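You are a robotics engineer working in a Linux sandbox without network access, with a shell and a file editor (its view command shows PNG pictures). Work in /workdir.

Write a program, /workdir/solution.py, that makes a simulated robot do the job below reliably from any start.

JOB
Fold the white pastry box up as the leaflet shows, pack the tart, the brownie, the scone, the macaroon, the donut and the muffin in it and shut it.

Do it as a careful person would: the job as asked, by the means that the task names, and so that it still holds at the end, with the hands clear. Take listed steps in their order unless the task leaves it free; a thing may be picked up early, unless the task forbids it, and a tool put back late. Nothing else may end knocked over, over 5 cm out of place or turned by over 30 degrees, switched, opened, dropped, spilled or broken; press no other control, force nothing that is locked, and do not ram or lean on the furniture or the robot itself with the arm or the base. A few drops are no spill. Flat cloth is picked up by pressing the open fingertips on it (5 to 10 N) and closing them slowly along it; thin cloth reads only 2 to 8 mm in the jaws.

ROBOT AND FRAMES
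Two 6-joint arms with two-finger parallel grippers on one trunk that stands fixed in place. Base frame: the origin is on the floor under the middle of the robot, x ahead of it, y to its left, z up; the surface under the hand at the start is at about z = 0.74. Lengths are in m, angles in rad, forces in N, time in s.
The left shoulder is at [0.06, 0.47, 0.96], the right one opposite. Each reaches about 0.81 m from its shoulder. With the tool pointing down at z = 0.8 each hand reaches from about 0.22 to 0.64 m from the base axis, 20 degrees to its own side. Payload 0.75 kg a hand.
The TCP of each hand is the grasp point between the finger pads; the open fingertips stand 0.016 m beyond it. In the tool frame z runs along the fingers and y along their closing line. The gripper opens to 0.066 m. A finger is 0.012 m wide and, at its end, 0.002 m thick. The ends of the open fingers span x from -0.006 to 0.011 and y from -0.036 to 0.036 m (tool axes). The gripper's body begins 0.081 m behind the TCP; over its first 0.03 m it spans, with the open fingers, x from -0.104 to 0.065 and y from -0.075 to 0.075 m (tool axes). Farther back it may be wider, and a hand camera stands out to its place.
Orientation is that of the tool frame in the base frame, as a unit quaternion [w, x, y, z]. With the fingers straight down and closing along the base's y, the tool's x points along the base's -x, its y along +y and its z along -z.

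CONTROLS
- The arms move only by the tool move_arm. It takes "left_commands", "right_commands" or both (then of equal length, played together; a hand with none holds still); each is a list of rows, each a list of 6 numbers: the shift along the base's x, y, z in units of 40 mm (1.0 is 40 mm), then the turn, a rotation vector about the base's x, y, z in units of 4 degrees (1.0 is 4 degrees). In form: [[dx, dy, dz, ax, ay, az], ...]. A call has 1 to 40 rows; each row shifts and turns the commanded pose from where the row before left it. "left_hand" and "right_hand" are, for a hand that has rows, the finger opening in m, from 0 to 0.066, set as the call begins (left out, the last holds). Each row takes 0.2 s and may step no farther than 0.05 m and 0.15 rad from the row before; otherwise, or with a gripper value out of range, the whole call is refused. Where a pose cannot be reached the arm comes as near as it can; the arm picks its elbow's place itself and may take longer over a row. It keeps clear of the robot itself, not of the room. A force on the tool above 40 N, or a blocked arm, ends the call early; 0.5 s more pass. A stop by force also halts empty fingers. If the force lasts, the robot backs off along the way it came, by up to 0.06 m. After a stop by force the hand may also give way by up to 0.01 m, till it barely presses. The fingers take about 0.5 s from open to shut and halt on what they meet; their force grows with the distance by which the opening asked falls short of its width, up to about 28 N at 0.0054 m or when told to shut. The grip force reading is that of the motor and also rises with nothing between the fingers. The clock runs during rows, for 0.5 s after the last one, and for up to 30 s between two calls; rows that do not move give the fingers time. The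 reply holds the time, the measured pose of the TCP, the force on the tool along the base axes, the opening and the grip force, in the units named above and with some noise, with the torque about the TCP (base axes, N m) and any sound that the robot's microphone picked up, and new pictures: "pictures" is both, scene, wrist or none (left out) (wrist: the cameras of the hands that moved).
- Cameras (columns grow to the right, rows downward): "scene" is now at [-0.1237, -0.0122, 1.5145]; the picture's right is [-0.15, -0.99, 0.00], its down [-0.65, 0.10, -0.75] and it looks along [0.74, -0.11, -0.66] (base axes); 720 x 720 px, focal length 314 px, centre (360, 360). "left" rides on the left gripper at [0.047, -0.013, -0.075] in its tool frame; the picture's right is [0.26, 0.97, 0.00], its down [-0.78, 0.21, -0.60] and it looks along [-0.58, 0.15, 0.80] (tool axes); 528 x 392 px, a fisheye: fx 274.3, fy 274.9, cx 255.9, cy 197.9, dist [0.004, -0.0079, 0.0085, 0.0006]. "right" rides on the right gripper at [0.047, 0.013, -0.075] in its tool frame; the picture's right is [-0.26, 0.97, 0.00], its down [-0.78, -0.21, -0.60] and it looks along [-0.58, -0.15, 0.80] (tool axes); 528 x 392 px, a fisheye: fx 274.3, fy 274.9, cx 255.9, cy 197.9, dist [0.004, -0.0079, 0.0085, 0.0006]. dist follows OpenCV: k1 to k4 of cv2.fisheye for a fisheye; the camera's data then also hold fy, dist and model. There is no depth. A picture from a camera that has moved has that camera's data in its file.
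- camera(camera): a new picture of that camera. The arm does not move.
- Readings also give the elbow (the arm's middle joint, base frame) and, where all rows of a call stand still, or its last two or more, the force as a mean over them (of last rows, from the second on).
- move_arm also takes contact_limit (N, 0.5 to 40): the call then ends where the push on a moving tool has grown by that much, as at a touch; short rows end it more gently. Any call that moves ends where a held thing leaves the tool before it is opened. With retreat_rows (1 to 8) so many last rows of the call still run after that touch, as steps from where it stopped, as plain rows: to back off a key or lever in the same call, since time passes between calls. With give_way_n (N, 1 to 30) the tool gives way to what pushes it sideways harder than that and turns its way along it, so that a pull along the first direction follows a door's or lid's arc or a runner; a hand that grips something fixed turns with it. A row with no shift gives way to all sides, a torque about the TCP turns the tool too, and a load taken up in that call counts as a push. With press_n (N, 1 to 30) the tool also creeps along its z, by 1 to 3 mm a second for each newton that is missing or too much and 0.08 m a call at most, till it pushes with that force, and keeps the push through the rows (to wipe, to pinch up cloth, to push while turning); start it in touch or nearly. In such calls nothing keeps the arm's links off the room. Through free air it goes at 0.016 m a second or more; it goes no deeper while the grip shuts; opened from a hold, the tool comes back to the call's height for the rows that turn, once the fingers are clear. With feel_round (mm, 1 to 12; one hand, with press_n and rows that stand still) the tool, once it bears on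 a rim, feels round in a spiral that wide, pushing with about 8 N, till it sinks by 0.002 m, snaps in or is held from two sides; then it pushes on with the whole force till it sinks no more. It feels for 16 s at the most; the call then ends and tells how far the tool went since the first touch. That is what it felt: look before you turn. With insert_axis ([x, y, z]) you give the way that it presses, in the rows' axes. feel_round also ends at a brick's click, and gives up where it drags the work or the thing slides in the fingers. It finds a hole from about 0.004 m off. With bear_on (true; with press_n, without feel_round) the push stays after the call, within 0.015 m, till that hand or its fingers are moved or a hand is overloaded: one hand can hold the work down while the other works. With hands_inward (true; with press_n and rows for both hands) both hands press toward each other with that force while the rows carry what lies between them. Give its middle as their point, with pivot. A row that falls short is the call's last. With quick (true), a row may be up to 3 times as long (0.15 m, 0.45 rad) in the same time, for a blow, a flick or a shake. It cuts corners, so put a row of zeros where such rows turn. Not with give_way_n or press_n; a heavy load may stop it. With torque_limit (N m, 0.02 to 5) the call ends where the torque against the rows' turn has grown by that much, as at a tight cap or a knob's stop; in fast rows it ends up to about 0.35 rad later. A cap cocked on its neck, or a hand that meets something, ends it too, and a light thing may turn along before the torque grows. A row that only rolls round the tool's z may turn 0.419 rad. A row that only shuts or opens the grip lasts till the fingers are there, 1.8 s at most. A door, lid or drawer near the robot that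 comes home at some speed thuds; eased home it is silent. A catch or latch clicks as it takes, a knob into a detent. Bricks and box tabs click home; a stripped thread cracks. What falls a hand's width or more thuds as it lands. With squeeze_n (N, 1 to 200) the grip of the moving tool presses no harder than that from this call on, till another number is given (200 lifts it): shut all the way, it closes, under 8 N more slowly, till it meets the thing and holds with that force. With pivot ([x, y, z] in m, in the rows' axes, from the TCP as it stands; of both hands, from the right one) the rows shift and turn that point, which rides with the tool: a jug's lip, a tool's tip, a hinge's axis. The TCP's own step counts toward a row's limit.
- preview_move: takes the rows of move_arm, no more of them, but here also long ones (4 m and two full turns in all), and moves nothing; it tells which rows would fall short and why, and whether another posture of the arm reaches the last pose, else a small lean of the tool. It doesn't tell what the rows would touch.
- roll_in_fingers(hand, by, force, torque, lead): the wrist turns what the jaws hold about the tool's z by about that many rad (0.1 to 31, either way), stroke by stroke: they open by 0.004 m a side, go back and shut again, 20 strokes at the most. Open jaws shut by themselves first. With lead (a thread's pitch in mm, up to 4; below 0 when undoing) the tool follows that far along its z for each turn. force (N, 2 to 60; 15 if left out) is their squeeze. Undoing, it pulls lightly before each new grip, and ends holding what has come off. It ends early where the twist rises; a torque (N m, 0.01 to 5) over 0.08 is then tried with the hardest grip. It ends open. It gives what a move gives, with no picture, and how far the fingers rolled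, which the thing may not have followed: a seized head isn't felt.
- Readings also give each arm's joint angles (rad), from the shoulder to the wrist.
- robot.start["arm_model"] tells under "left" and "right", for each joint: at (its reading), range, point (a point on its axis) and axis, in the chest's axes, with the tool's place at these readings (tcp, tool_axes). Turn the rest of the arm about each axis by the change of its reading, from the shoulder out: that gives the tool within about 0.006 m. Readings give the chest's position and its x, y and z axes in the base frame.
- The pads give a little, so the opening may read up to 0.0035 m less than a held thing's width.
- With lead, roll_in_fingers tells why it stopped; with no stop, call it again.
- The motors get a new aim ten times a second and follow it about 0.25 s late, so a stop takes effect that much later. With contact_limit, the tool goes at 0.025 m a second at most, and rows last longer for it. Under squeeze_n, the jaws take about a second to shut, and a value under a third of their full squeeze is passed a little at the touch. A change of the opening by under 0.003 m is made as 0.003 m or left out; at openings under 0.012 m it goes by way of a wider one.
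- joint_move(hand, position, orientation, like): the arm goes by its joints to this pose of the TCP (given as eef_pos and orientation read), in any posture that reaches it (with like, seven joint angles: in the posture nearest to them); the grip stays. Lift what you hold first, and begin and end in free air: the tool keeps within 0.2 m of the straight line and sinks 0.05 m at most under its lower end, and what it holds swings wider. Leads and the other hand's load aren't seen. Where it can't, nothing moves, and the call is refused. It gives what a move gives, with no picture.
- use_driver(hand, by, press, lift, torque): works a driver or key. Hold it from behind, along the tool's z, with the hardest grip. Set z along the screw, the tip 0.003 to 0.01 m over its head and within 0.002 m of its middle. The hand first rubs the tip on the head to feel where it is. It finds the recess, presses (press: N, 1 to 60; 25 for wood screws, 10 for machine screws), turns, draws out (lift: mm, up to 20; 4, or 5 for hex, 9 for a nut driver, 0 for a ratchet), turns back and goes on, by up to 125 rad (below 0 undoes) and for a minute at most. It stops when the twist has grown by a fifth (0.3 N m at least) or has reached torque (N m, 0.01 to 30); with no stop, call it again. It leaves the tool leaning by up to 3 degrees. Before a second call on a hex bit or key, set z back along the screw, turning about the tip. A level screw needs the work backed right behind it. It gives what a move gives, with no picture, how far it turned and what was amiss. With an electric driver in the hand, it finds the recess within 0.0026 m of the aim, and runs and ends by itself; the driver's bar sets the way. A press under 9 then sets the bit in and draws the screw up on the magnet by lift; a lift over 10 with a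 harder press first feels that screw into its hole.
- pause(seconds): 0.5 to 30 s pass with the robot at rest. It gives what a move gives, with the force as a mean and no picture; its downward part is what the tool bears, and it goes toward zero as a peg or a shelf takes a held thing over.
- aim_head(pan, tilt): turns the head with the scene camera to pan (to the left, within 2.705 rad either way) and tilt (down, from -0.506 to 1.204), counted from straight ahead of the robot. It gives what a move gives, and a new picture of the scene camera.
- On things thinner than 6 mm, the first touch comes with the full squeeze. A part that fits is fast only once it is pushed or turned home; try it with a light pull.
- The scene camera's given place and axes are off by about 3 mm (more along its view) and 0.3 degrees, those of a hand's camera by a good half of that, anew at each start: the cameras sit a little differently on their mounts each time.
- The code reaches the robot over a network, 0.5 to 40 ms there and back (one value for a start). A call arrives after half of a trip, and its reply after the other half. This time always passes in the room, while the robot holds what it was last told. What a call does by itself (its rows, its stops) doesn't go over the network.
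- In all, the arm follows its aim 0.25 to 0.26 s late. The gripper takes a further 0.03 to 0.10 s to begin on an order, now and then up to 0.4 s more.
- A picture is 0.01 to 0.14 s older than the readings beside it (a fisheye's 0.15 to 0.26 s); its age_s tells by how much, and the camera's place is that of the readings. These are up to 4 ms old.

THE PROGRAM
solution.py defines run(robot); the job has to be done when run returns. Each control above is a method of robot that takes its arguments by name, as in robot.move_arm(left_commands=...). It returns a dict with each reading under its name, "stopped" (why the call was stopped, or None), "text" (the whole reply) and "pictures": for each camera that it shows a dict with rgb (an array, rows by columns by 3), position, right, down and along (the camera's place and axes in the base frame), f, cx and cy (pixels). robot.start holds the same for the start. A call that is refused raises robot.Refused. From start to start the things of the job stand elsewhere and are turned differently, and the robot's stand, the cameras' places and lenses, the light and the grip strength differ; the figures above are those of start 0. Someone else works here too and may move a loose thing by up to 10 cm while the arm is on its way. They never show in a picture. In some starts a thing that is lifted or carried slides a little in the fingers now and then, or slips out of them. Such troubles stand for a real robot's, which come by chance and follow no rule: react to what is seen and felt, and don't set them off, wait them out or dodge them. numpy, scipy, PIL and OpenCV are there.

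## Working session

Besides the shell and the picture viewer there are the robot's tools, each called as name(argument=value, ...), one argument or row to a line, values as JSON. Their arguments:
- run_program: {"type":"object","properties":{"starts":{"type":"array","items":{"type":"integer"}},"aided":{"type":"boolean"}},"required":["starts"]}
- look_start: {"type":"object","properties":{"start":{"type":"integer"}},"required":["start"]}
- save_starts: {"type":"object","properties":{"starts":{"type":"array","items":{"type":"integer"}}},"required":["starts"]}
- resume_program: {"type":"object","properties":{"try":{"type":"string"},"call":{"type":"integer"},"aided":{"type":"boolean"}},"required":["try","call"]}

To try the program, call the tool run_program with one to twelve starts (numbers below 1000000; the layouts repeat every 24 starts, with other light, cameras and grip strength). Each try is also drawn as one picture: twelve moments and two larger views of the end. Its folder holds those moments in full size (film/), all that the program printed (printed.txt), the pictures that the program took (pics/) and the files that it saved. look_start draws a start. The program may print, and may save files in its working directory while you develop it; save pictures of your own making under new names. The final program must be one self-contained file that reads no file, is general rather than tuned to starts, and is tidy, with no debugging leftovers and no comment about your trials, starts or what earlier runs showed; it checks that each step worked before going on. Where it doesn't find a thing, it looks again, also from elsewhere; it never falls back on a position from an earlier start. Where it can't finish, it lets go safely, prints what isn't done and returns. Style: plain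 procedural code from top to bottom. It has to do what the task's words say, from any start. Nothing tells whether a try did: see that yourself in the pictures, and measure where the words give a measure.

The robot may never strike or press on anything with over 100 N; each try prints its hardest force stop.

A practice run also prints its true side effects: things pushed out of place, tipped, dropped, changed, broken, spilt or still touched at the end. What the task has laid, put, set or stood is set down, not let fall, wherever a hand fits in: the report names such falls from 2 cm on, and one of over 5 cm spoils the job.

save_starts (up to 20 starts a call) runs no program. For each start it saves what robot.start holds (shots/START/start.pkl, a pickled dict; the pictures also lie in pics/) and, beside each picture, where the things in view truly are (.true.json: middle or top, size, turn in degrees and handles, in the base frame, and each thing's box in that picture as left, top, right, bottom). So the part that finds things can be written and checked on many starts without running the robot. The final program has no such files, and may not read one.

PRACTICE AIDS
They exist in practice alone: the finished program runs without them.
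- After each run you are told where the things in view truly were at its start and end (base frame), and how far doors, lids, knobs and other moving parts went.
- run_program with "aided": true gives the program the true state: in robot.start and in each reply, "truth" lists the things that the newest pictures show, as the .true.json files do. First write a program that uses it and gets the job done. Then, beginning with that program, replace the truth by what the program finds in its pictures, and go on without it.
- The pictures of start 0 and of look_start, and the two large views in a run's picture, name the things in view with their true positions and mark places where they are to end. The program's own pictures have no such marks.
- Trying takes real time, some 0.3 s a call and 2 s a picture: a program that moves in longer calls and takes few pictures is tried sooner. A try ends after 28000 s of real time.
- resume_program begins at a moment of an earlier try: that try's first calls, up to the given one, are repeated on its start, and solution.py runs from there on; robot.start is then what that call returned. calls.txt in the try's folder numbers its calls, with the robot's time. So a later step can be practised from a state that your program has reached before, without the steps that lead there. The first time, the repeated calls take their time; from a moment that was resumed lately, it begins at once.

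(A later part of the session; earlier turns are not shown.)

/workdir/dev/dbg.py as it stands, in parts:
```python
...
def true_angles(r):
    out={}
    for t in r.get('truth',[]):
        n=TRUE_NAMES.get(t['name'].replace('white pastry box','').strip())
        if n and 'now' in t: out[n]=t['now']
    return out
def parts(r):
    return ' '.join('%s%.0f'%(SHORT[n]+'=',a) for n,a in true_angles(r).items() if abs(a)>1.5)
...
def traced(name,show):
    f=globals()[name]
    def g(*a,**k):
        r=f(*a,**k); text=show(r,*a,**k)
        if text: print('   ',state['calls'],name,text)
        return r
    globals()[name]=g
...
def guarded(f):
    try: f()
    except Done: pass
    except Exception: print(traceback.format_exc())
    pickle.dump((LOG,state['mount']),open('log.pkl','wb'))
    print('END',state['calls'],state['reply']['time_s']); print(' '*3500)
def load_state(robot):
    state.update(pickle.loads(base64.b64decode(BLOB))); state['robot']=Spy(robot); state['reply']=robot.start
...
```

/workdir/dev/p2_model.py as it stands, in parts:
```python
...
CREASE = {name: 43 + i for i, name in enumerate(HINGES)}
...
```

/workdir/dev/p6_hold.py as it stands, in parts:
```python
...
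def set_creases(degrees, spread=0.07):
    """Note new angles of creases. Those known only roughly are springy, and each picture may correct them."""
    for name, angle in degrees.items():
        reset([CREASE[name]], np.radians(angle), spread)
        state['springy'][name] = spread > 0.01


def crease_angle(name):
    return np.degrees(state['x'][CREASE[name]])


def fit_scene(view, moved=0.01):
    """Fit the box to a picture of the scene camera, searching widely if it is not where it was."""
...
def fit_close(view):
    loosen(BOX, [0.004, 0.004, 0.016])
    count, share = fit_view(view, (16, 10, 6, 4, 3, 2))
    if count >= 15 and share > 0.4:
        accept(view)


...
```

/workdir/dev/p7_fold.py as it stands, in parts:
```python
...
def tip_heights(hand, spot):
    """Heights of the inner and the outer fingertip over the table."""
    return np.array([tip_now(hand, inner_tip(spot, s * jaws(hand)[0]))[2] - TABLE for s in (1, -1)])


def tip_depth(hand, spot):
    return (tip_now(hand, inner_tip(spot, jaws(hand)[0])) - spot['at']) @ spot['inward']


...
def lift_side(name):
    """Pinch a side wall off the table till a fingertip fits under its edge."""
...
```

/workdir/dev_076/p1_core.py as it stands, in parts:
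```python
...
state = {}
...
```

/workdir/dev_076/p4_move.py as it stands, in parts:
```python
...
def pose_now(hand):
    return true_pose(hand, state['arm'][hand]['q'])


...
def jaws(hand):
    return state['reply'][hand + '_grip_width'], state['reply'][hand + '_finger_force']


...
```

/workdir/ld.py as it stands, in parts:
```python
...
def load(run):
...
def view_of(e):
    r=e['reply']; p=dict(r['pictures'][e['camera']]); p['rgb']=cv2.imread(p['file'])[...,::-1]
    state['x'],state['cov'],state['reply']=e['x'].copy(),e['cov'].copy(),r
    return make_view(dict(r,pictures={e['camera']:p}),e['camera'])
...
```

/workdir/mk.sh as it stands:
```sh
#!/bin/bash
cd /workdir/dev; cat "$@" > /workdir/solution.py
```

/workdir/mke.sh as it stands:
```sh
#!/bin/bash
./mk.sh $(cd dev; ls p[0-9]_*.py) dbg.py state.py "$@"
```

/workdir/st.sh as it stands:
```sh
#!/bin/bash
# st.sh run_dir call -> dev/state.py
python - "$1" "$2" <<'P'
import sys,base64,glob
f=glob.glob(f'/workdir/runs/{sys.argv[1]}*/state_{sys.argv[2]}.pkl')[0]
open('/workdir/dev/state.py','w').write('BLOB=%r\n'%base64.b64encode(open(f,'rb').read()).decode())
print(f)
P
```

run_program(
  starts=[5,0,1,3],
  aided=true,
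)

```text
start 5: the program ran to its end; ended at 634 s after 366 calls; force stops 0; side effects: none; picture: runs/077_start5/film.png
truly, at the start (base frame, m): white pastry box middle [0.415, 0.226, 0.741], turned -4.0 degrees; tart middle [0.314, -0.241, 0.751], turned -155.0 degrees; white pastry box inside top [0.415, 0.227, 0.742], turned -4.0 degrees; brownie middle [0.333, -0.323, 0.751], turned -35.0 degrees; scone middle [0.337, -0.135, 0.753], turned -80.0 degrees; macaroon middle [0.547, -0.065, 0.754], turned -7.0 degrees; donut middle [0.428, -0.306, 0.75], turned 150.0 degrees; muffin middle [0.493, -0.182, 0.755], turned 65.0 degrees; white pastry box left front ear middle [0.28, 0.103, 0.741], turned to -0.0 degrees (shut 90.0, open 0.0); white pastry box front wall middle [0.406, 0.095, 0.741], turned to -0.0 degrees (shut 90.0, open 0.0); white pastry box wall top middle [0.405, 0.067, 0.741], turned to -0.0 degrees (shut 90.0, open 0.0); white pastry box inner wall middle [0.403, 0.039, 0.741], turned to -0.0 degrees (shut 90.0, open 0.0); white pastry box left side middle [0.288, 0.234, 0.741], turned to 0.0 degrees (shut 90.0, open 0.0); white pastry box right front ear middle [0.533, 0.086, 0.741], turned to -0.0 degrees (shut 90.0, open 0.0); white pastry box right side middle [0.542, 0.217, 0.741], turned to 0.0 degrees (shut 90.0, open 0.0); white pastry box left back ear middle [0.298, 0.364, 0.741], turned to 0.0 degrees (shut 90.0, open 0.0)
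truly, at the end (base frame, m): white pastry box middle [0.465, 0.186, 0.741], turned 12.0 degrees; tart middle [0.314, -0.241, 0.751], turned -155.0 degrees; white pastry box inside top [0.465, 0.187, 0.742], turned 12.0 degrees; brownie middle [0.333, -0.323, 0.751], turned -35.0 degrees; scone middle [0.337, -0.135, 0.753], turned -80.0 degrees; macaroon middle [0.547, -0.065, 0.754], turned -7.0 degrees; donut middle [0.428, -0.306, 0.75], turned 150.0 degrees; muffin middle [0.493, -0.182, 0.755], turned 65.0 degrees; white pastry box left lid wing middle [0.296, 0.418, 0.741], turned to 0.0 degrees (shut 90.0, open 0.0); white pastry box left back ear middle [0.326, 0.283, 0.768], turned to -40.1 degrees (shut 90.0, open 0.0); white pastry box lid middle [0.413, 0.439, 0.741], turned to 0.0 degrees (shut 90.0, open 0.0); white pastry box lid flap middle [0.388, 0.559, 0.741], turned to 0.0 degrees (shut 90.0, open 0.0); white pastry box back wall middle [0.439, 0.314, 0.741], turned to -0.0 degrees (shut 90.0, open 0.0); white pastry box left side middle [0.369, 0.166, 0.767], turned to 96.0 degrees (shut 90.0, open 0.0); white pastry box right lid wing middle [0.528, 0.467, 0.741], turned to 0.0 degrees (shut 90.0, open 0.0); white pastry box right back ear middle [0.554, 0.333, 0.767], turned to -34.3 degrees (shut 90.0, open 0.0)
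truly, parts that move: white pastry box left front ear turns from 90 (shut) to 0 (open) degrees: -0 at the start, -79.7 to 1.2 on the way, -39.1 at the end; white pastry box front wall turns from 90 (shut) to 0 (open) degrees: -0 at the start, -0.7 to 0.8 on the way, 0 at the end; white pastry box wall top turns from 90 (shut) to 0 (open) degrees: -0 at the start, -0.4 to 1.3 on the way, -0.3 at the end; white pastry box inner wall turns from 90 (shut) to 0 (open) degrees: -0 at the start, -0 to 0.8 on the way, 0.3 at the end; white pastry box left side turns from 90 (shut) to 0 (open) degrees: 0 at the start, 0 to 166.9 on the way, 96 at the end; white pastry box right front ear turns from 90 (shut) to 0 (open) degrees: -0 at the start, -72.2 to -0 on the way, -30.2 at the end; white pastry box right side turns from 90 (shut) to 0 (open) degrees: 0 at the start, 0 to 165.2 on the way, 89.2 at the end; white pastry box left back ear turns from 90 (shut) to 0 (open) degrees: 0 at the start, -81.8 to 0 on the way, -40.1 at the end

start 0: the program ran to its end; ended at 293 s after 197 calls; force stops 0; side effects: none; picture: runs/077_start0/film.png
truly, at the start (base frame, m): white pastry box middle [0.47, 0.203, 0.741], turned 12.0 degrees; tart middle [0.448, -0.345, 0.751], turned -91.0 degrees; white pastry box inside top [0.47, 0.204, 0.742], turned 12.0 degrees; brownie middle [0.33, -0.317, 0.751], turned 6.0 degrees; scone middle [0.37, -0.136, 0.753], turned -136.0 degrees; macaroon middle [0.571, -0.08, 0.754], turned 81.0 degrees; donut middle [0.511, -0.225, 0.75], turned -161.0 degrees; muffin middle [0.486, -0.082, 0.755], turned -104.0 degrees; white pastry box left front ear middle [0.374, 0.048, 0.741], turned to -0.0 degrees (shut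 90.0, open 0.0); white pastry box left side middle [0.346, 0.176, 0.741], turned to 0.0 degrees (shut 90.0, open 0.0); white pastry box front wall middle [0.498, 0.076, 0.741], turned to -0.0 degrees (shut 90.0, open 0.0); white pastry box wall top middle [0.504, 0.048, 0.741], turned to -0.0 degrees (shut 90.0, open 0.0); white pastry box inner wall middle [0.51, 0.021, 0.741], turned to -0.0 degrees (shut 90.0, open 0.0); white pastry box left back ear middle [0.318, 0.303, 0.741], turned to 0.0 degrees (shut 90.0, open 0.0)
truly, at the end (base frame, m): white pastry box middle [0.413, 0.279, 0.741], turned 9.0 degrees; tart middle [0.448, -0.345, 0.751], turned -91.0 degrees; white pastry box inside top [0.412, 0.28, 0.742], turned 9.0 degrees; brownie middle [0.33, -0.317, 0.751], turned 6.0 degrees; scone middle [0.37, -0.136, 0.753], turned -136.0 degrees; macaroon middle [0.571, -0.08, 0.754], turned 81.0 degrees; donut middle [0.511, -0.225, 0.75], turned -161.0 degrees; muffin middle [0.486, -0.082, 0.755], turned -104.0 degrees; white pastry box left back ear middle [0.267, 0.386, 0.747], turned to 0.0 degrees (shut 90.0, open 0.0); white pastry box left lid wing middle [0.253, 0.517, 0.741], turned to 0.0 degrees (shut 90.0, open 0.0); white pastry box back wall middle [0.391, 0.408, 0.741], turned to 0.0 degrees (shut 90.0, open 0.0); white pastry box lid middle [0.371, 0.533, 0.741], turned to 0.0 degrees (shut 90.0, open 0.0); white pastry box left side middle [0.288, 0.258, 0.747], turned to 12.8 degrees (shut 90.0, open 0.0); white pastry box right back ear middle [0.508, 0.42, 0.768], turned to -40.1 degrees (shut 90.0, open 0.0); white pastry box lid flap middle [0.35, 0.654, 0.741], turned to 0.0 degrees (shut 90.0, open 0.0); white pastry box right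 side middle [0.51, 0.295, 0.767], turned to 94.6 degrees (shut 90.0, open 0.0)
truly, parts that move: white pastry box left front ear turns from 90 (shut) to 0 (open) degrees: -0 at the start, -0 to -0 on the way, 0 at the end; white pastry box left side turns from 90 (shut) to 0 (open) degrees: 0 at the start, 0 to 35.3 on the way, 12.8 at the end; white pastry box front wall turns from 90 (shut) to 0 (open) degrees: -0 at the start, -0 to 0.5 on the way, -0 at the end; white pastry box wall top turns from 90 (shut) to 0 (open) degrees: -0 at the start, -0.4 to 0.2 on the way, -0.4 at the end; white pastry box inner wall turns from 90 (shut) to 0 (open) degrees: -0 at the start, -0 to 0.5 on the way, 0.4 at the end; white pastry box left back ear turns from 90 (shut) to 0 (open) degrees: 0 at the start, 0 to 0 on the way, 0 at the end; white pastry box left lid wing turns from 90 (shut) to 0 (open) degrees: 0 at the start, 0 to 0 on the way, 0 at the end; white pastry box lid turns from 90 (shut) to 0 (open) degrees: 0 at the start, 0 to 0 on the way, 0 at the end

start 1: the program ran to its end; ended at 279 s after 144 calls; force stops 0; side effects: none; picture: runs/077_start1/film.png
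truly, at the start (base frame, m): white pastry box middle [0.389, 0.153, 0.741], turned -1.0 degrees; tart middle [0.364, -0.335, 0.751], turned 4.0 degrees; white pastry box inside top [0.389, 0.155, 0.742], turned -1.0 degrees; brownie middle [0.437, -0.236, 0.751], turned -175.0 degrees; scone middle [0.372, -0.115, 0.753], turned 76.0 degrees; macaroon middle [0.519, -0.281, 0.754], turned -94.0 degrees; donut middle [0.53, -0.145, 0.75], turned 88.0 degrees; muffin middle [0.644, -0.179, 0.755], turned -60.0 degrees; white pastry box front wall middle [0.386, 0.023, 0.741], turned to -0.0 degrees (shut 90.0, open 0.0); white pastry box wall top middle [0.386, -0.006, 0.741], turned to -0.0 degrees (shut 90.0, open 0.0); white pastry box inner wall middle [0.385, -0.034, 0.741], turned to -0.0 degrees (shut 90.0, open 0.0); white pastry box left front ear middle [0.26, 0.024, 0.741], turned to -0.0 degrees (shut 90.0, open 0.0); white pastry box left side middle [0.262, 0.156, 0.741], turned to 0.0 degrees (shut 90.0, open 0.0); white pastry box right front ear middle [0.513, 0.02, 0.741], turned to -0.0 degrees (shut 90.0, open 0.0); white pastry box right side middle [0.516, 0.151, 0.741], turned to 0.0 degrees (shut 90.0, open 0.0); white pastry box back wall middle [0.391, 0.284, 0.741], turned to -0.0 degrees (shut 90.0, open 0.0)
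truly, at the end (base frame, m): white pastry box middle [0.429, 0.287, 0.741], turned 5.0 degrees; tart middle [0.364, -0.335, 0.751], turned 4.0 degrees; white pastry box inside top [0.428, 0.289, 0.742], turned 5.0 degrees; brownie middle [0.437, -0.236, 0.751], turned -175.0 degrees; scone middle [0.372, -0.115, 0.753], turned 76.0 degrees; macaroon middle [0.519, -0.281, 0.754], turned -94.0 degrees; donut middle [0.53, -0.145, 0.75], turned 88.0 degrees; muffin middle [0.644, -0.179, 0.755], turned -60.0 degrees; white pastry box left back ear middle [0.346, 0.389, 0.766], turned to 78.1 degrees (shut 90.0, open 0.0); white pastry box left lid wing middle [0.287, 0.538, 0.741], turned to 0.0 degrees (shut 90.0, open 0.0); white pastry box left side middle [0.329, 0.279, 0.767], turned to 91.5 degrees (shut 90.0, open 0.0); white pastry box back wall middle [0.417, 0.418, 0.741], turned to 0.2 degrees (shut 90.0, open 0.0); white pastry box lid middle [0.406, 0.544, 0.741], turned to -0.0 degrees (shut 90.0, open 0.0); white pastry box right back ear middle [0.536, 0.419, 0.769], turned to -47.0 degrees (shut 90.0, open 0.0); white pastry box lid flap middle [0.395, 0.667, 0.741], turned to 0.1 degrees (shut 90.0, open 0.0); white pastry box left front ear middle [0.32, 0.153, 0.768], turned to -41.3 degrees (shut 90.0, open 0.0)
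truly, parts that move: white pastry box front wall turns from 90 (shut) to 0 (open) degrees: -0 at the start, -8.4 to 1.1 on the way, -0.7 at the end; white pastry box wall top turns from 90 (shut) to 0 (open) degrees: -0 at the start, -0.5 to 3.1 on the way, 0.3 at the end; white pastry box inner wall turns from 90 (shut) to 0 (open) degrees: -0 at the start, -0 to 4.7 on the way, 0.3 at the end; white pastry box left front ear turns from 90 (shut) to 0 (open) degrees: -0 at the start, -81.9 to 0.6 on the way, -41.3 at the end; white pastry box left side turns from 90 (shut) to 0 (open) degrees: 0 at the start, 0 to 168 on the way, 91.5 at the end; white pastry box right front ear turns from 90 (shut) to 0 (open) degrees: -0 at the start, -81.9 to -0 on the way, -47 at the end; white pastry box right side turns from 90 (shut) to 0 (open) degrees: 0 at the start, 0 to 167.7 on the way, 95.7 at the end; white pastry box back wall turns from 90 (shut) to 0 (open) degrees: -0 at the start, -1.4 to 0.2 on the way, 0.2 at the end

start 3: the program ran to its end; ended at 469 s after 347 calls; force stops 0; side effects: none; picture: runs/077_start3/film.png
truly, at the start (base frame, m): white pastry box middle [0.394, 0.226, 0.741], turned -14.0 degrees; tart middle [0.508, -0.334, 0.751], turned -10.0 degrees; white pastry box inside top [0.394, 0.228, 0.742], turned -14.0 degrees; brownie middle [0.551, -0.239, 0.751], turned -77.0 degrees; scone middle [0.362, -0.361, 0.753], turned 103.0 degrees; macaroon middle [0.407, -0.111, 0.754], turned 39.0 degrees; donut middle [0.318, -0.099, 0.75], turned 16.0 degrees; muffin middle [0.536, -0.063, 0.755], turned 125.0 degrees; white pastry box wall top middle [0.356, 0.072, 0.741], turned to -0.0 degrees (shut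 90.0, open 0.0); white pastry box front wall middle [0.363, 0.1, 0.741], turned to -0.0 degrees (shut 90.0, open 0.0); white pastry box inner wall middle [0.349, 0.045, 0.741], turned to -0.0 degrees (shut 90.0, open 0.0); white pastry box left front ear middle [0.239, 0.129, 0.741], turned to -0.0 degrees (shut 90.0, open 0.0); white pastry box right front ear middle [0.486, 0.068, 0.741], turned to -0.0 degrees (shut 90.0, open 0.0); white pastry box left side middle [0.271, 0.257, 0.741], turned to -0.0 degrees (shut 90.0, open 0.0); white pastry box right side middle [0.517, 0.196, 0.741], turned to 0.0 degrees (shut 90.0, open 0.0); white pastry box back wall middle [0.425, 0.353, 0.741], turned to -0.0 degrees (shut 90.0, open 0.0)
truly, at the end (base frame, m): white pastry box middle [0.441, 0.288, 0.741], turned -6.0 degrees; tart middle [0.508, -0.334, 0.751], turned -10.0 degrees; white pastry box inside top [0.441, 0.289, 0.742], turned -6.0 degrees; brownie middle [0.551, -0.239, 0.751], turned -77.0 degrees; scone middle [0.362, -0.361, 0.753], turned 103.0 degrees; macaroon middle [0.407, -0.111, 0.754], turned 39.0 degrees; donut middle [0.318, -0.099, 0.75], turned 16.0 degrees; muffin middle [0.536, -0.063, 0.755], turned 125.0 degrees; white pastry box left back ear middle [0.329, 0.43, 0.747], turned to -0.4 degrees (shut 90.0, open 0.0); white pastry box left side middle [0.315, 0.3, 0.747], turned to 14.1 degrees (shut 90.0, open 0.0); white pastry box left lid wing middle [0.349, 0.56, 0.741], turned to 0.1 degrees (shut 90.0, open 0.0); white pastry box back wall middle [0.454, 0.418, 0.741], turned to -0.0 degrees (shut 90.0, open 0.0); white pastry box lid middle [0.467, 0.544, 0.741], turned to 0.0 degrees (shut 90.0, open 0.0); white pastry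 box left front ear middle [0.303, 0.17, 0.747], turned to -0.4 degrees (shut 90.0, open 0.0); white pastry box right back ear middle [0.579, 0.404, 0.748], turned to 0.0 degrees (shut 90.0, open 0.0); white pastry box lid flap middle [0.479, 0.666, 0.741], turned to 0.0 degrees (shut 90.0, open 0.0)
truly, parts that move: white pastry box wall top turns from 90 (shut) to 0 (open) degrees: -0 at the start, -0 to -0 on the way, 0 at the end; white pastry box front wall turns from 90 (shut) to 0 (open) degrees: -0 at the start, -0 to 0.3 on the way, 0 at the end; white pastry box inner wall turns from 90 (shut) to 0 (open) degrees: -0 at the start, -0 to -0 on the way, 0 at the end; white pastry box left front ear turns from 90 (shut) to 0 (open) degrees: -0 at the start, -0.4 to 0.1 on the way, -0.4 at the end; white pastry box right front ear turns from 90 (shut) to 0 (open) degrees: -0 at the start, -0 to -0 on the way, 0 at the end; white pastry box left side turns from 90 (shut) to 0 (open) degrees: -0 at the start, -0 to 34.3 on the way, 14.1 at the end; white pastry box right side turns from 90 (shut) to 0 (open) degrees: 0 at the start, 0 to 37.6 on the way, 15.4 at the end; white pastry box back wall turns from 90 (shut) to 0 (open) degrees: -0 at the start, -0.1 to 0.1 on the way, -0 at the end
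```

```bash
cd /workdir; cat > lg.sh <<'EOF'
#!/bin/bash
# lg.sh run_start [from call] [to call] [extra grep -v pattern] [width]
python - "$@" <<'P'
import sys,re,glob
a=sys.argv[1:]; f=glob.glob('/workdir/runs/%s*/printed.txt'%a[0])[0]
lo,hi=int(a[1]) if len(a)>1 else 0,int(a[2]) if len(a)>2 and int(a[2]) else 99999
skip=a[3] if len(a)>3 else 'look_over|look_close|check_jaws| settle| hold '; w=int(a[4]) if len(a)>4 else 150
c=0
for l in open(f):
    m=re.match(r'\s*(?:==|!!)?\s*(\d+) ',l)
    if m: c=int(m.group(1))
    if l.strip() and lo<=c<=hi and not (skip and re.search(skip,l)): print(l.strip()[:w])
P
EOF
chmod +x lg.sh; ./lg.sh 077_start5 0 0 'look_over|look_close|check_jaws|peek'; echo; ./lg.sh 077_start0 0 0 'look_over|look_close|check_jaws|peek'
```

```text
== 0 t=0 finding the box ()
== 20 t=39 making room for the walls ()
23 see_pastries mac(544,-59)e(-3,6)0.83
23 find_pastries tar(319,-233)e(5,8)0.93 muf(493,-173)e(0,9)0.87 bro(328,-314)e(-5,9)0.81 sco(337,-128)e(0,7)0.80 don(427,-296)e(-1,10)0.75 mac(544,-5
28 hold left [1.3 2.1]
36 hold left [0.9 1.7]
44 hold left [0.9 1.4]
48 drag_box [430. 280.   3.]
== 49 t=87 lifting the side walls ('side+',)
49 settle [-0.  1.  0.]
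== 70 t=121 lifting the side walls ('side-',)
70 settle [ 0. -1.  0.]
== 91 t=157 folding up the side walls ('side+',)
91 settle [  0.  -1.  20. -12.]
96 hold right [2.3 0.8]
105 judge 1 [-12, 383, 368, 313] box(362,296,24.2) err(1.0,4.3,0.3) s+=29 s-=12
folding up the side walls: the side wall does not stand
109 settle [  0.   1.   0. -18.]
113 hold right [2.4 0.5]
125 judge 0 [336, 79, 37, 24] box(347,299,28.4) err(0.7,4.3,-0.4) s+=89 fe+=-34 be+=-34 s-=12
== 126 t=231 folding up the side walls ('side-',)
132 find_pastries tar(319,-233)e(5,8)0.94 muf(493,-173)e(0,9)0.89 sco(340,-128)e(3,7)0.81 don(430,-296)e(2,10)0.76 bro(331,-317)e(-2,6)0.74 mac(538,-5
136 hold left [1.3 2. ]
144 hold left [0.9 1.7]
152 hold left [1.1 1.6]
160 hold left [0.8 1.7]
168 hold left [0.9 1.5]
172 drag_box [455. 220.  -7.]
172 settle [  0.  -1.   0. -18.]
177 hold right [2.7 2.8]
189 judge 0 [301, 208, 164, 133] box(458,207,19.6) err(0.3,3.5,0.4) fe-=-39 s-=96 be-=-40 fe+=-34
== 190 t=347 folding in the ears ('back ear-',)
196 find_pastries tar(319,-233)e(5,8)0.93 muf(493,-173)e(0,9)0.88 bro(328,-314)e(-5,9)0.80 sco(340,-128)e(3,7)0.80 don(427,-296)e(-1,10)0.74 mac(538,-
200 hold left [0.8 1.6]
208 hold left [0.9 1.6]
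216 hold left [0.9 1.6]
224 hold left [0.8 1.6]
232 hold left [0.7 1.7]
236 drag_box [455. 200. -12.]
folding in the ears: the hands cannot reach the work
239 find_pastries tar(319,-233)e(5,8)0.93 muf(493,-173)e(0,9)0.88 bro(328,-314)e(-5,9)0.81 sco(340,-128)e(3,7)0.80 don(427,-296)e(-1,10)0.75 mac(538,-
243 hold left [1.  1.6]
251 hold left [0.8 1.7]
259 hold left [0.8 1.7]
267 hold left [0.7 1.7]
275 hold left [0.7 1.6]
279 drag_box [455. 200. -12.]
folding in the ears: the hands cannot reach the work
282 find_pastries tar(319,-233)e(5,8)0.93 muf(493,-173)e(0,9)0.88 sco(340,-128)e(3,7)0.80 bro(331,-314)e(-2,9)0.75sq don(427,-296)e(-1,10)0.75 mac(538
286 hold left [0.7 1.7]
294 hold left [0.7 1.7]
302 hold left [0.7 1.3]
310 hold left [0.8 1.6]
318 hold left [0.7 1.6]
322 drag_box [455. 200. -12.]
folding in the ears: the hands cannot reach the work
325 find_pastries tar(319,-233)e(5,8)0.93 muf(493,-173)e(0,9)0.88 sco(340,-128)e(3,7)0.80 bro(331,-314)e(-2,9)0.75sq don(427,-296)e(-1,10)0.75 mac(538
329 hold left [0.8 1.4]
337 hold left [0.6 1.4]
345 hold left [0.6 1.7]
353 hold left [0.8 1.7]
361 hold left [0.5 1.4]
365 drag_box [455. 200. -12.]
folding in the ears: the hands cannot reach the work
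Not done: folding in the ears, and all that follows it.
END 366 634.3

== 0 t=0 finding the box ()
== 20 t=40 making room for the walls ()
23 see_pastries mac(566,-80)e(-5,0)0.65
23 find_pastries tar(451,-341)e(3,4)0.91 muf(481,-77)e(-5,5)0.84 sco(364,-131)e(-6,5)0.83 bro(322,-311)e(-8,6)0.82 don(505,-218)e(-6,7)0.71 mac(566,-8
28 hold left [1.2 1.7]
36 hold left [0.8 1.5]
44 hold left [0.9 1.7]
52 hold left [1.  1.4]
60 hold left [0.9 1.4]
64 drag_box [430. 280.   3.]
== 65 t=112 lifting the side walls ('side+',)
65 settle [0. 1. 0.]
== 111 t=168 lifting the side walls ('side-',)
111 settle [ 0. -1.  0.]
== 171 t=237 folding up the side walls ('side+',)
171 settle [  0.  -1.  10. -12.]
176 hold right [1.3 1.4]
188 judge 0 [650, 281, 282, 346] box(412,278,9.5) err(-0.5,-0.9,0.0) s+=95 be+=-40 fe+=-39 s-=13
== 189 t=278 folding up the side walls ('side-',)
189 settle [  0.1  -1.   20.  -12. ]
folding up the side walls: the other hand finds no place to hold the box
193 settle [  0.1  -1.   20.  -12. ]
folding up the side walls: the other hand finds no place to hold the box
194 settle [  0.1  -1.   20.  -12. ]
folding up the side walls: the other hand finds no place to hold the box
195 settle [  0.1  -1.   20.  -12. ]
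folding up the side walls: the other hand finds no place to hold the box
Not done: folding up the side walls, and all that follows it.
END 197 292.9
```

```bash
cd /workdir; ./lg.sh 077_start1 0 0 'look_over|look_close|check_jaws|peek'; echo; ./lg.sh 077_start3 0 0 'look_over|look_close|check_jaws|peek'
```

```text
== 0 t=0 finding the box ()
== 20 t=39 making room for the walls ()
23 see_pastries mac(504,-285)e(-15,-4)0.68
23 find_pastries bro(427,-236)e(-10,0)0.91 tar(361,-338)e(-3,-3)0.90 sco(361,-116)e(-11,-1)0.79 don(523,-149)e(-7,-4)0.79 muf(634,-182)e(-10,-3)0.69 m
28 hold left [1.5 1.1]
36 hold left [2.4 2.3]
40 drag_box [430. 280.   3.]
== 41 t=81 lifting the side walls ('side+',)
41 settle [-0.  1.  0.]
== 63 t=117 lifting the side walls ('side-',)
63 settle [ 0. -1.  0.]
== 84 t=154 folding up the side walls ('side+',)
84 settle [  0.1  -1.   20.  -12. ]
89 hold right [2.7 2.5]
107 judge 0 [668, 292, 291, 413] box(429,277,4.8) err(0.0,-8.8,-0.4) s+=96 be+=-47 fe+=-47
== 108 t=208 folding up the side walls ('side-',)
108 settle [  0.  -1.  10. -12.]
114 hold right [2.3 2.3]
126 judge 0 [294, 254, 179, 147] box(429,282,4.5) err(-3.4,-5.0,0.0) s-=98 fe-=-41 fe+=-47 be-=-42 s+=96
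== 127 t=245 folding in the ears ('back ear-',)
127 settle [0. 0.]
== 136 t=266 folding in the ears ('front ear-',)
136 settle [0. 0.]
folding in the ears: the other hand finds no place to hold the box
140 settle [0. 0.]
folding in the ears: the other hand finds no place to hold the box
141 settle [0. 0.]
folding in the ears: the other hand finds no place to hold the box
142 settle [0. 0.]
folding in the ears: the other hand finds no place to hold the box
Not done: folding in the ears, and all that follows it.
END 144 279.4

== 0 t=0 finding the box ()
== 20 t=38 making room for the walls ()
23 see_pastries mac(406,-114)e(-1,-3)0.86
23 find_pastries tar(502,-332)e(-6,2)0.88 bro(547,-233)e(-4,6)0.87 don(319,-98)e(1,1)0.86 muf(532,-62)e(-4,1)0.75 sco(367,-359)e(5,2)0.71 mac(406,-114
28 hold left [1.6 1.8]
36 hold left [1.2 1.4]
44 hold left [1.4 1.5]
52 hold left [1.3 1.5]
60 hold left [1.4 1.5]
64 drag_box [430. 300.   3.]
== 65 t=108 lifting the side walls ('side+',)
65 settle [-0.  1.  0.]
== 114 t=171 lifting the side walls ('side-',)
114 settle [ 0. -1.  0.]
lifting the side walls: the side wall stays on the table
185 settle [-0.  1.  6.]
lifting the side walls: the side wall stays on the table
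236 settle [-0. -1.  6.]
lifting the side walls: the side wall stays on the table
281 settle [ 0. -1.  0.]
lifting the side walls: the side wall stays on the table
Not done: lifting the side walls, and all that follows it.
END 347 468.6
```

```bash
cd /workdir; for s in 5 0 1 3; do echo start $s; ./lg.sh 077_start$s 20 64 'see_|find_|hold|settle|peek|==|close' | grep -v "look_over.*OFF" | awk '{printf "%s %s; ", $1,$4} END {print ""}'; done; ./lg.sh 077_start5 130 236 'see_|find_|hold|settle|peek|==|close|judge'| awk '{printf "%s %s; ", $1,$4} END {print ""}'; ./lg.sh 077_start3 65 186 'look_over|hold' | cut -c1-100; ./lg.sh 077_start0 65 171 'look_over|hold'| cut -c1-100
```

```text
start 5
22 box(413,231,-3.5); 32 box(428,271,-0.1); 40 box(429,280,0.7); 48 box(433,280,1.1); 48 280.; 51 box(433,280,1.1); 61 box(430,280,1.4); 
start 0
22 box(467,204,12.5); 32 box(439,263,9.7); 40 box(435,272,8.9); 48 box(434,275,8.8); 56 box(434,276,8.6); 64 box(434,277,8.5); 64 280.; 
start 1
22 box(384,147,-1.3); 32 box(429,262,2.3); 40 box(431,276,2.6); 40 280.; 43 box(431,276,2.6); 54 box(429,276,2.5); 62 box(428,276,2.6); 
start 3
22 box(394,224,-13.9); 32 box(430,282,-9.0); 40 box(431,292,-7.7); 48 box(433,294,-7.4); 56 box(432,296,-7.2); 64 box(435,296,-7.1); 64 300.; 
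132 box(345,299,28.8); 140 box(440,220,22.5); 148 box(444,215,22.1); 156 box(445,215,22.0); 164 box(450,207,21.6); 172 box(449,209,21.1); 172 220.; 179 box(450,210,21.1); 196 box(456,209,19.5); 204 box(460,188,17.6); 212 box(461,188,17.6); 220 box(463,187,17.7); 228 box(463,187,17.5); 236 box(464,187,17.3); 236 200.; folding ears:; 
65 peek cpu 8  box(435,296,-7.1) err(-1.3,-3.5,0.2)
== 65 t=108 lifting the side walls ('side+',)
65 settle [-0.  1.  0.]
67 look_close left box(436,297,-7.5) err(-0.1,-3.0,-0.1)
77 look_close left box(433,295,-7.6) err(0.8,-5.7,-0.3)
88 look_close left box(431,296,-7.5) err(0.3,-5.2,-0.2)
98 look_close left box(430,295,-7.6) err(0.9,-5.6,-0.4)
105 look_close left box(429,294,-7.3) err(0.9,-5.7,-0.2)
113 look_close left box(418,296,-8.5) err(0.1,-5.3,-0.4)
114 peek cpu 2 s+=15 box(418,296,-8.5) err(0.1,-5.3,-0.4)
== 114 t=171 lifting the side walls ('side-',)
114 settle [ 0. -1.  0.]
116 look_close left box(418,297,-8.0) err(-0.6,-4.5,0.1)
125 look_close left box(415,294,-8.4) err(-0.8,-6.8,-0.0)
135 look_close left box(414,294,-8.5) err(-0.8,-6.0,-0.1)
148 look_close left box(411,295,-8.9) err(-0.3,-5.3,-0.1)
157 look_close left box(405,294,-9.5) err(-0.8,-6.8,-0.1)
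170 look_close left box(405,295,-9.3) err(-1.5,-5.8,0.0)
183 look_close left box(408,295,-9.3) err(-0.3,-5.6,-0.1)
lifting the side walls: the side wall stays on the table
185 settle [-0.  1.  6.]
65 peek cpu 8  box(434,277,8.5) err(-2.8,0.4,0.1)
== 65 t=112 lifting the side walls ('side+',)
65 settle [0. 1. 0.]
67 look_close left box(434,277,8.6) err(-2.6,0.6,0.3)
77 look_close left box(434,276,8.6) err(-1.2,-1.0,0.2)
91 look_close left box(433,276,8.9) err(-1.2,-1.1,0.3)
102 look_close left box(429,276,8.6) err(-1.5,-1.0,0.1)
110 look_close left box(425,276,8.6) err(-1.5,-1.3,0.3)
111 peek cpu 2 s+=13 box(425,276,8.6) err(-1.5,-1.3,0.3)
== 111 t=168 lifting the side walls ('side-',)
111 settle [ 0. -1.  0.]
113 look_close left box(425,278,8.4) err(-1.8,1.1,0.1)
123 look_close left box(423,277,8.1) err(-1.2,0.4,0.2)
133 look_close left box(419,276,7.5) err(-1.1,-0.2,0.2)
147 look_close left box(418,276,7.1) err(-1.4,0.3,0.0)
162 look_close left box(418,275,7.0) err(-1.0,-0.0,-0.1)
170 look_close left box(419,275,7.3) err(-1.3,0.2,0.1)
171 peek cpu 2 s-=13 s+=13 box(419,275,7.3) err(-1.3,0.2,0.1)
== 171 t=237 folding up the side walls ('side+',)
171 settle [  0.  -1.  10. -12.]
```

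```bash
cd /workdir; cat >> ld.py <<'EOF'
def load_st(run,call):
    d=glob.glob(f'/workdir/runs/{run}*')[0]
    c=max(int(f.split('_')[-1][:-4]) for f in glob.glob(d+'/state_*.pkl') if int(f.split('_')[-1][:-4])<=call)
    state.update(pickle.load(open(d+f'/state_{c}.pkl','rb'))); state.setdefault('springy',{})
EOF
python - <<'P'
exec(open('ld.py').read())
for run in ('077_start3','077_start0','077_start1','077_start5'):
    E=load(run); out=[]
    for k,e in enumerate(E):
        if e['tag'].startswith('lifting') and e['camera']=='left' and e['call']<240:
            load_st(run,e['call']); name=state['key'][1][0]
            above=view_of(E[k+1]); t=true_angles(E[k+1]['reply']); close=view_of(e); t.update(true_angles(e['reply'])); est=np.degrees(E[k+1]['x'][CREASE[name]])
            set_creases({name:6},0.1); fit_scene(above); a1=crease_angle(name); fit_close(close)
            out.append('%d %s true %.0f felt %.0f scene %.0f both %.0f'%(e['call'],name[-1],t.get(name,-99),est,a1,crease_angle(name)))
    print(run,' | '.join(out))
P
```

```text
077_start3 66 + true 0 felt 0 scene 1 both 1 | 76 + true 0 felt 0 scene 1 both 1 | 87 + true 0 felt 0 scene 1 both 1 | 97 + true 3 felt 4 scene 4 both 3 | 104 + true 9 felt 4 scene 8 both 8 | 112 + true 15 felt 10 scene 12 both 13 | 115 - true 0 felt 0 scene 2 both -0 | 124 - true 1 felt 0 scene 2 both 1 | 134 - true 2 felt 0 scene 4 both 2 | 147 - true 4 felt 0 scene 5 both 4 | 156 - true 4 felt 0 scene 6 both 5 | 169 - true 2 felt 0 scene 4 both 2 | 182 - true 2 felt 0 scene 4 both 3 | 186 - true 2 felt 1 scene 4 both 3 | 197 - true 3 felt 0 scene 5 both 6 | 207 - true 5 felt 3 scene 6 both 7 | 213 - true 6 felt 3 scene 7 both 8 | 220 - true 8 felt 3 scene 8 both 9 | 227 - true 10 felt 3 scene 9 both 9 | 233 - true 11 felt 3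 scene 8 both 9 | 237 - true 11 felt 6 scene 8 both 9
077_start0 66 + true 0 felt 0 scene 0 both -0 | 76 + true 0 felt 0 scene -0 both -0 | 90 + true 0 felt 0 scene 0 both -0 | 101 + true 3 felt 4 scene 2 both 2 | 109 + true 13 felt 14 scene 10 both 11 | 112 - true 0 felt 0 scene 3 both 2 | 122 - true 0 felt 0 scene 3 both 1 | 132 - true 0 felt 0 scene 2 both 1 | 146 - true 1 felt 3 scene 3 both 2 | 161 - true 4 felt 4 scene 5 both 4 | 169 - true 13 felt 13 scene 7 both 11
077_start1 42 + true 0 felt 0 scene 0 both 0 | 53 + true 3 felt 4 scene 3 both 3 | 61 + true 12 felt 10 scene 9 both 10 | 64 - true 0 felt 0 scene 2 both 1 | 74 - true 3 felt 4 scene 5 both 4 | 82 - true 12 felt 13 scene 7 both 11
077_start5 50 + true 0 felt 0 scene 0 both -0 | 60 + true 2 felt 3 scene 2 both 1 | 68 + true 14 felt 15 scene 11 both 12 | 71 - true 0 felt 0 scene 3 both 1 | 81 - true 3 felt 3 scene 5 both 4 | 89 - true 12 felt 13 scene 7 both 10
```

```bash
cd /workdir; ./st.sh 077_start3 114; cat > dev/e30.py <<'EOF'
def rep(hand,spot):
    h=tip_heights(hand,spot)*1000; w,f=jaws(hand); R=pose_now(hand)[1]
    return 'D%.1f z%.1f/%.1f w%.1f f%.0f Fz%.0f Fi%.0f'%(tip_depth(hand,spot)*1000,h[0],h[1],w*1000,f,state['reply'][hand+'_ft_force'][2],np.dot(state['reply'][hand+'_ft_force'],spot['inward']))
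traced('pin',lambda r,hand,spot,depth,height,tilt,*a,**k:(state.__setitem__('spot',spot),'d%.1f t%.1f -> '%(depth*1000,tilt)+rep(hand,spot))[1])
traced('shift_aim',lambda r,hand,*a,**k:rep(hand,state['spot']) if 'spot' in state else '')
traced('pinch_up',lambda r,*a:'%.0f %s'%(r,parts(state['reply'])))
def run(robot):
    def go():
        load_state(robot)
        try: lift_side('side-')
        except Mishap as m: print(m)
    guarded(go)
EOF
./mke.sh e30.py
```

```text
/workdir/runs/077_start3/state_114.pkl
```

resume_program(
  try="077_start3",
  call=114,
  aided=true,
)

```text
start 3: the program ran to its end; ended at 263 s after 79 calls; force stops 0; side effects: none; picture: runs/078_start3/film.png
truly, at the start (base frame, m): white pastry box middle [0.394, 0.226, 0.741], turned -14.0 degrees; tart middle [0.508, -0.334, 0.751], turned -10.0 degrees; white pastry box inside top [0.394, 0.228, 0.742], turned -14.0 degrees; brownie middle [0.551, -0.239, 0.751], turned -77.0 degrees; scone middle [0.362, -0.361, 0.753], turned 103.0 degrees; macaroon middle [0.407, -0.111, 0.754], turned 39.0 degrees; donut middle [0.318, -0.099, 0.75], turned 16.0 degrees; muffin middle [0.536, -0.063, 0.755], turned 125.0 degrees; white pastry box wall top middle [0.356, 0.072, 0.741], turned to -0.0 degrees (shut 90.0, open 0.0); white pastry box front wall middle [0.363, 0.1, 0.741], turned to -0.0 degrees (shut 90.0, open 0.0); white pastry box inner wall middle [0.349, 0.045, 0.741], turned to -0.0 degrees (shut 90.0, open 0.0); white pastry box left front ear middle [0.239, 0.129, 0.741], turned to -0.0 degrees (shut 90.0, open 0.0); white pastry box right front ear middle [0.486, 0.068, 0.741], turned to -0.0 degrees (shut 90.0, open 0.0); white pastry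 box left side middle [0.271, 0.257, 0.741], turned to -0.0 degrees (shut 90.0, open 0.0); white pastry box right side middle [0.517, 0.196, 0.741], turned to 0.0 degrees (shut 90.0, open 0.0); white pastry box back wall middle [0.425, 0.353, 0.741], turned to -0.0 degrees (shut 90.0, open 0.0)
truly, at the end (base frame, m): white pastry box middle [0.4, 0.302, 0.741], turned -10.0 degrees; tart middle [0.508, -0.334, 0.751], turned -10.0 degrees; white pastry box inside top [0.401, 0.303, 0.742], turned -10.0 degrees; brownie middle [0.551, -0.239, 0.751], turned -77.0 degrees; scone middle [0.362, -0.361, 0.753], turned 103.0 degrees; macaroon middle [0.407, -0.111, 0.754], turned 39.0 degrees; donut middle [0.318, -0.099, 0.75], turned 16.0 degrees; muffin middle [0.536, -0.063, 0.755], turned 125.0 degrees; white pastry box left side middle [0.275, 0.324, 0.743], turned to 3.9 degrees (shut 90.0, open 0.0); white pastry box left front ear middle [0.253, 0.195, 0.743], turned to 0.0 degrees (shut 90.0, open 0.0); white pastry box left back ear middle [0.298, 0.452, 0.743], turned to 0.1 degrees (shut 90.0, open 0.0); white pastry box front wall middle [0.378, 0.173, 0.741], turned to 0.0 degrees (shut 90.0, open 0.0); white pastry box back wall middle [0.423, 0.431, 0.741], turned to -0.0 degrees (shut 90.0, open 0.0); white pastry box wall top middle [0.373, 0.145, 0.741], turned to -0.0 degrees (shut 90.0, open 0.0); white pastry box inner wall middle [0.368, 0.118, 0.741], turned to -0.0 degrees (shut 90.0, open 0.0); white pastry box right side middle [0.525, 0.28, 0.748], turned to 15.4 degrees (shut 90.0, open 0.0)
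truly, parts that move: white pastry box wall top turns from 90 (shut) to 0 (open) degrees: -0 at the start, -0 to -0 on the way, -0 at the end; white pastry box front wall turns from 90 (shut) to 0 (open) degrees: -0 at the start, -0 to 0.3 on the way, 0 at the end; white pastry box inner wall turns from 90 (shut) to 0 (open) degrees: -0 at the start, -0 to -0 on the way, -0 at the end; white pastry box left front ear turns from 90 (shut) to 0 (open) degrees: -0 at the start, -0 to 0.1 on the way, 0 at the end; white pastry box right front ear turns from 90 (shut) to 0 (open) degrees: -0 at the start, -0 to -0 on the way, 0 at the end; white pastry box left side turns from 90 (shut) to 0 (open) degrees: -0 at the start, -0 to 20.9 on the way, 3.9 at the end; white pastry box right side turns from 90 (shut) to 0 (open) degrees: 0 at the start, 0 to 37.6 on the way, 15.4 at the end; white pastry box back wall turns from 90 (shut) to 0 (open) degrees: -0 at the start, -0 to -0 on the way, -0 at the end
```

```bash
cd /workdir; ls -d runs/* | tail -1; ./lg.sh 078 0 0 'look_over' 110
```

```text
runs/078_start3
114 settle [ 0. -1.  0.]
116 look_close left box(418,296,-8.1) err(-0.5,-4.7,-0.1)
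118 pin d10.5 t-4.5 -> D10.2 z4.8/-0.4 w66.0 f0 Fz11 Fi-2
119 pin d10.5 t0.5 -> D7.2 z1.6/2.8 w66.0 f0 Fz8 Fi-6
120 pin d10.5 t-1.9 -> D8.0 z1.6/-0.4 w65.7 f0 Fz16 Fi8
121 shift_aim D3.6 z1.4/-0.3 w57.3 f5 Fz10 Fi-4
122 pin d5.6 t8.0 -> D-0.6 z1.6/9.4 w52.7 f1 Fz6 Fi-4
124 pinch_up 0 s+=15
125 look_close left box(415,295,-8.4) err(-0.7,-5.9,0.0)
127 pin d9.5 t-4.5 -> D7.9 z4.8/-0.4 w65.7 f0 Fz13 Fi1
129 pin d10.8 t-4.5 -> D12.0 z5.2/-0.5 w65.7 f1 Fz12 Fi-2
131 pin d8.9 t-4.5 -> D7.0 z5.1/-0.2 w65.4 f0 Fz11 Fi3
132 pin d10.9 t0.5 -> D6.9 z1.2/2.4 w65.1 f0 Fz8 Fi-9
133 pin d10.9 t-1.5 -> D7.8 z1.3/-0.2 w65.4 f0 Fz14 Fi3
134 shift_aim D4.6 z1.3/0.0 w58.0 f8 Fz11 Fi-6
135 pin d6.6 t8.0 -> D-0.5 z1.6/9.0 w51.2 f0 Fz6 Fi-5
137 pinch_up 0 s+=15
138 look_close left box(411,297,-9.0) err(-0.5,-5.0,-0.0)
140 pin d8.5 t-4.5 -> D6.9 z4.9/-0.4 w66.0 f1 Fz16 Fi1
142 pin d9.8 t-4.5 -> D11.6 z5.5/-0.2 w65.7 f0 Fz4 Fi-1
144 pin d7.2 t-4.5 -> D5.5 z4.8/-0.5 w66.0 f0 Fz12 Fi-2
145 pin d9.7 t0.5 -> D5.7 z1.2/2.5 w65.7 f0 Fz6 Fi-8
146 pin d9.7 t-1.7 -> D8.1 z1.2/-0.6 w65.7 f0 Fz16 Fi5
147 shift_aim D4.7 z1.3/-0.5 w57.7 f8 Fz14 Fi-3
148 pin d6.7 t8.0 -> D4.7 z1.5/9.4 w57.3 f7 Fz14 Fi-5
149 pin d6.7 t14.0 -> D2.2 z1.6/14.3 w52.4 f0 Fz8 Fi-3
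151 pinch_up 11 s+=15
152 look_close left box(408,296,-9.1) err(-0.4,-5.6,0.1)
154 pin d10.5 t-4.5 -> D8.2 z4.7/-0.6 w66.0 f0 Fz18 Fi2
156 pin d12.3 t-4.5 -> D14.9 z7.1/1.1 w66.0 f0 Fz19 Fi2
158 pin d8.8 t-4.5 -> D8.4 z4.8/-0.6 w66.0 f0 Fz17 Fi2
159 pin d10.5 t0.5 -> D7.4 z1.0/1.9 w65.7 f0 Fz8 Fi-8
160 pin d10.5 t-1.6 -> D10.1 z1.2/-0.5 w66.0 f0 Fz21 Fi7
161 shift_aim D7.5 z0.9/-0.8 w62.9 f6 Fz21 Fi-3
162 pin d9.5 t8.0 -> D7.5 z1.1/9.4 w62.6 f5 Fz11 Fi-4
163 pin d9.5 t14.0 -> D3.9 z1.4/14.1 w52.7 f0 Fz7 Fi-2
165 pinch_up 11 s+=15
166 look_close left box(402,296,-10.1) err(-0.8,-5.7,-0.2)
168 pin d9.5 t-4.5 -> D7.0 z3.2/-2.1 w65.7 f0 Fz4 Fi2
170 pin d11.5 t-4.5 -> D11.9 z5.0/-0.7 w65.7 f0 Fz4 Fi-1
172 pin d9.6 t-4.5 -> D7.3 z1.9/-2.9 w65.7 f0 Fz4 Fi1
173 pin d11.3 t0.5 -> D8.1 z1.2/2.3 w65.4 f0 Fz9 Fi-8
174 pin d11.3 t-3.7 -> D8.7 z1.0/-2.8 w65.4 f0 Fz14 Fi4
175 shift_aim D7.8 z1.0/-3.0 w62.3 f6 Fz16 Fi-6
176 pin d9.8 t8.0 -> D4.6 z1.2/8.5 w53.0 f0 Fz10 Fi-4
178 pinch_up 0 s+=15
179 look_close left box(398,297,-10.3) err(-0.9,-6.2,-0.1)
181 pin d8.5 t-4.5 -> D5.0 z2.3/-2.5 w66.0 f0 Fz4 Fi2
183 pin d11.3 t-4.5 -> D11.9 z4.0/-1.3 w66.0 f0 Fz4 Fi-2
185 pin d8.6 t-4.5 -> D6.7 z2.1/-2.9 w66.0 f0 Fz5 Fi3
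186 pin d10.0 t0.5 -> D5.9 z1.0/2.2 w65.4 f0 Fz11 Fi-9
187 pin d10.0 t-3.6 -> D7.1 z0.9/-2.9 w65.7 f0 Fz17 Fi4
188 shift_aim D4.1 z1.0/-2.7 w56.7 f4 Fz11 Fi-5
189 pin d6.1 t8.0 -> D2.7 z0.9/8.5 w54.6 f7 Fz13 Fi-6
190 pin d6.1 t14.0 -> D2.7 z1.3/14.7 w54.2 f7 Fz14 Fi-8
192 pinch_up 20 s-=4 s+=15
193 look_close left box(400,297,-10.1) err(-0.3,-5.3,-0.2)
the side wall stays on the table
END 193 262.7
```

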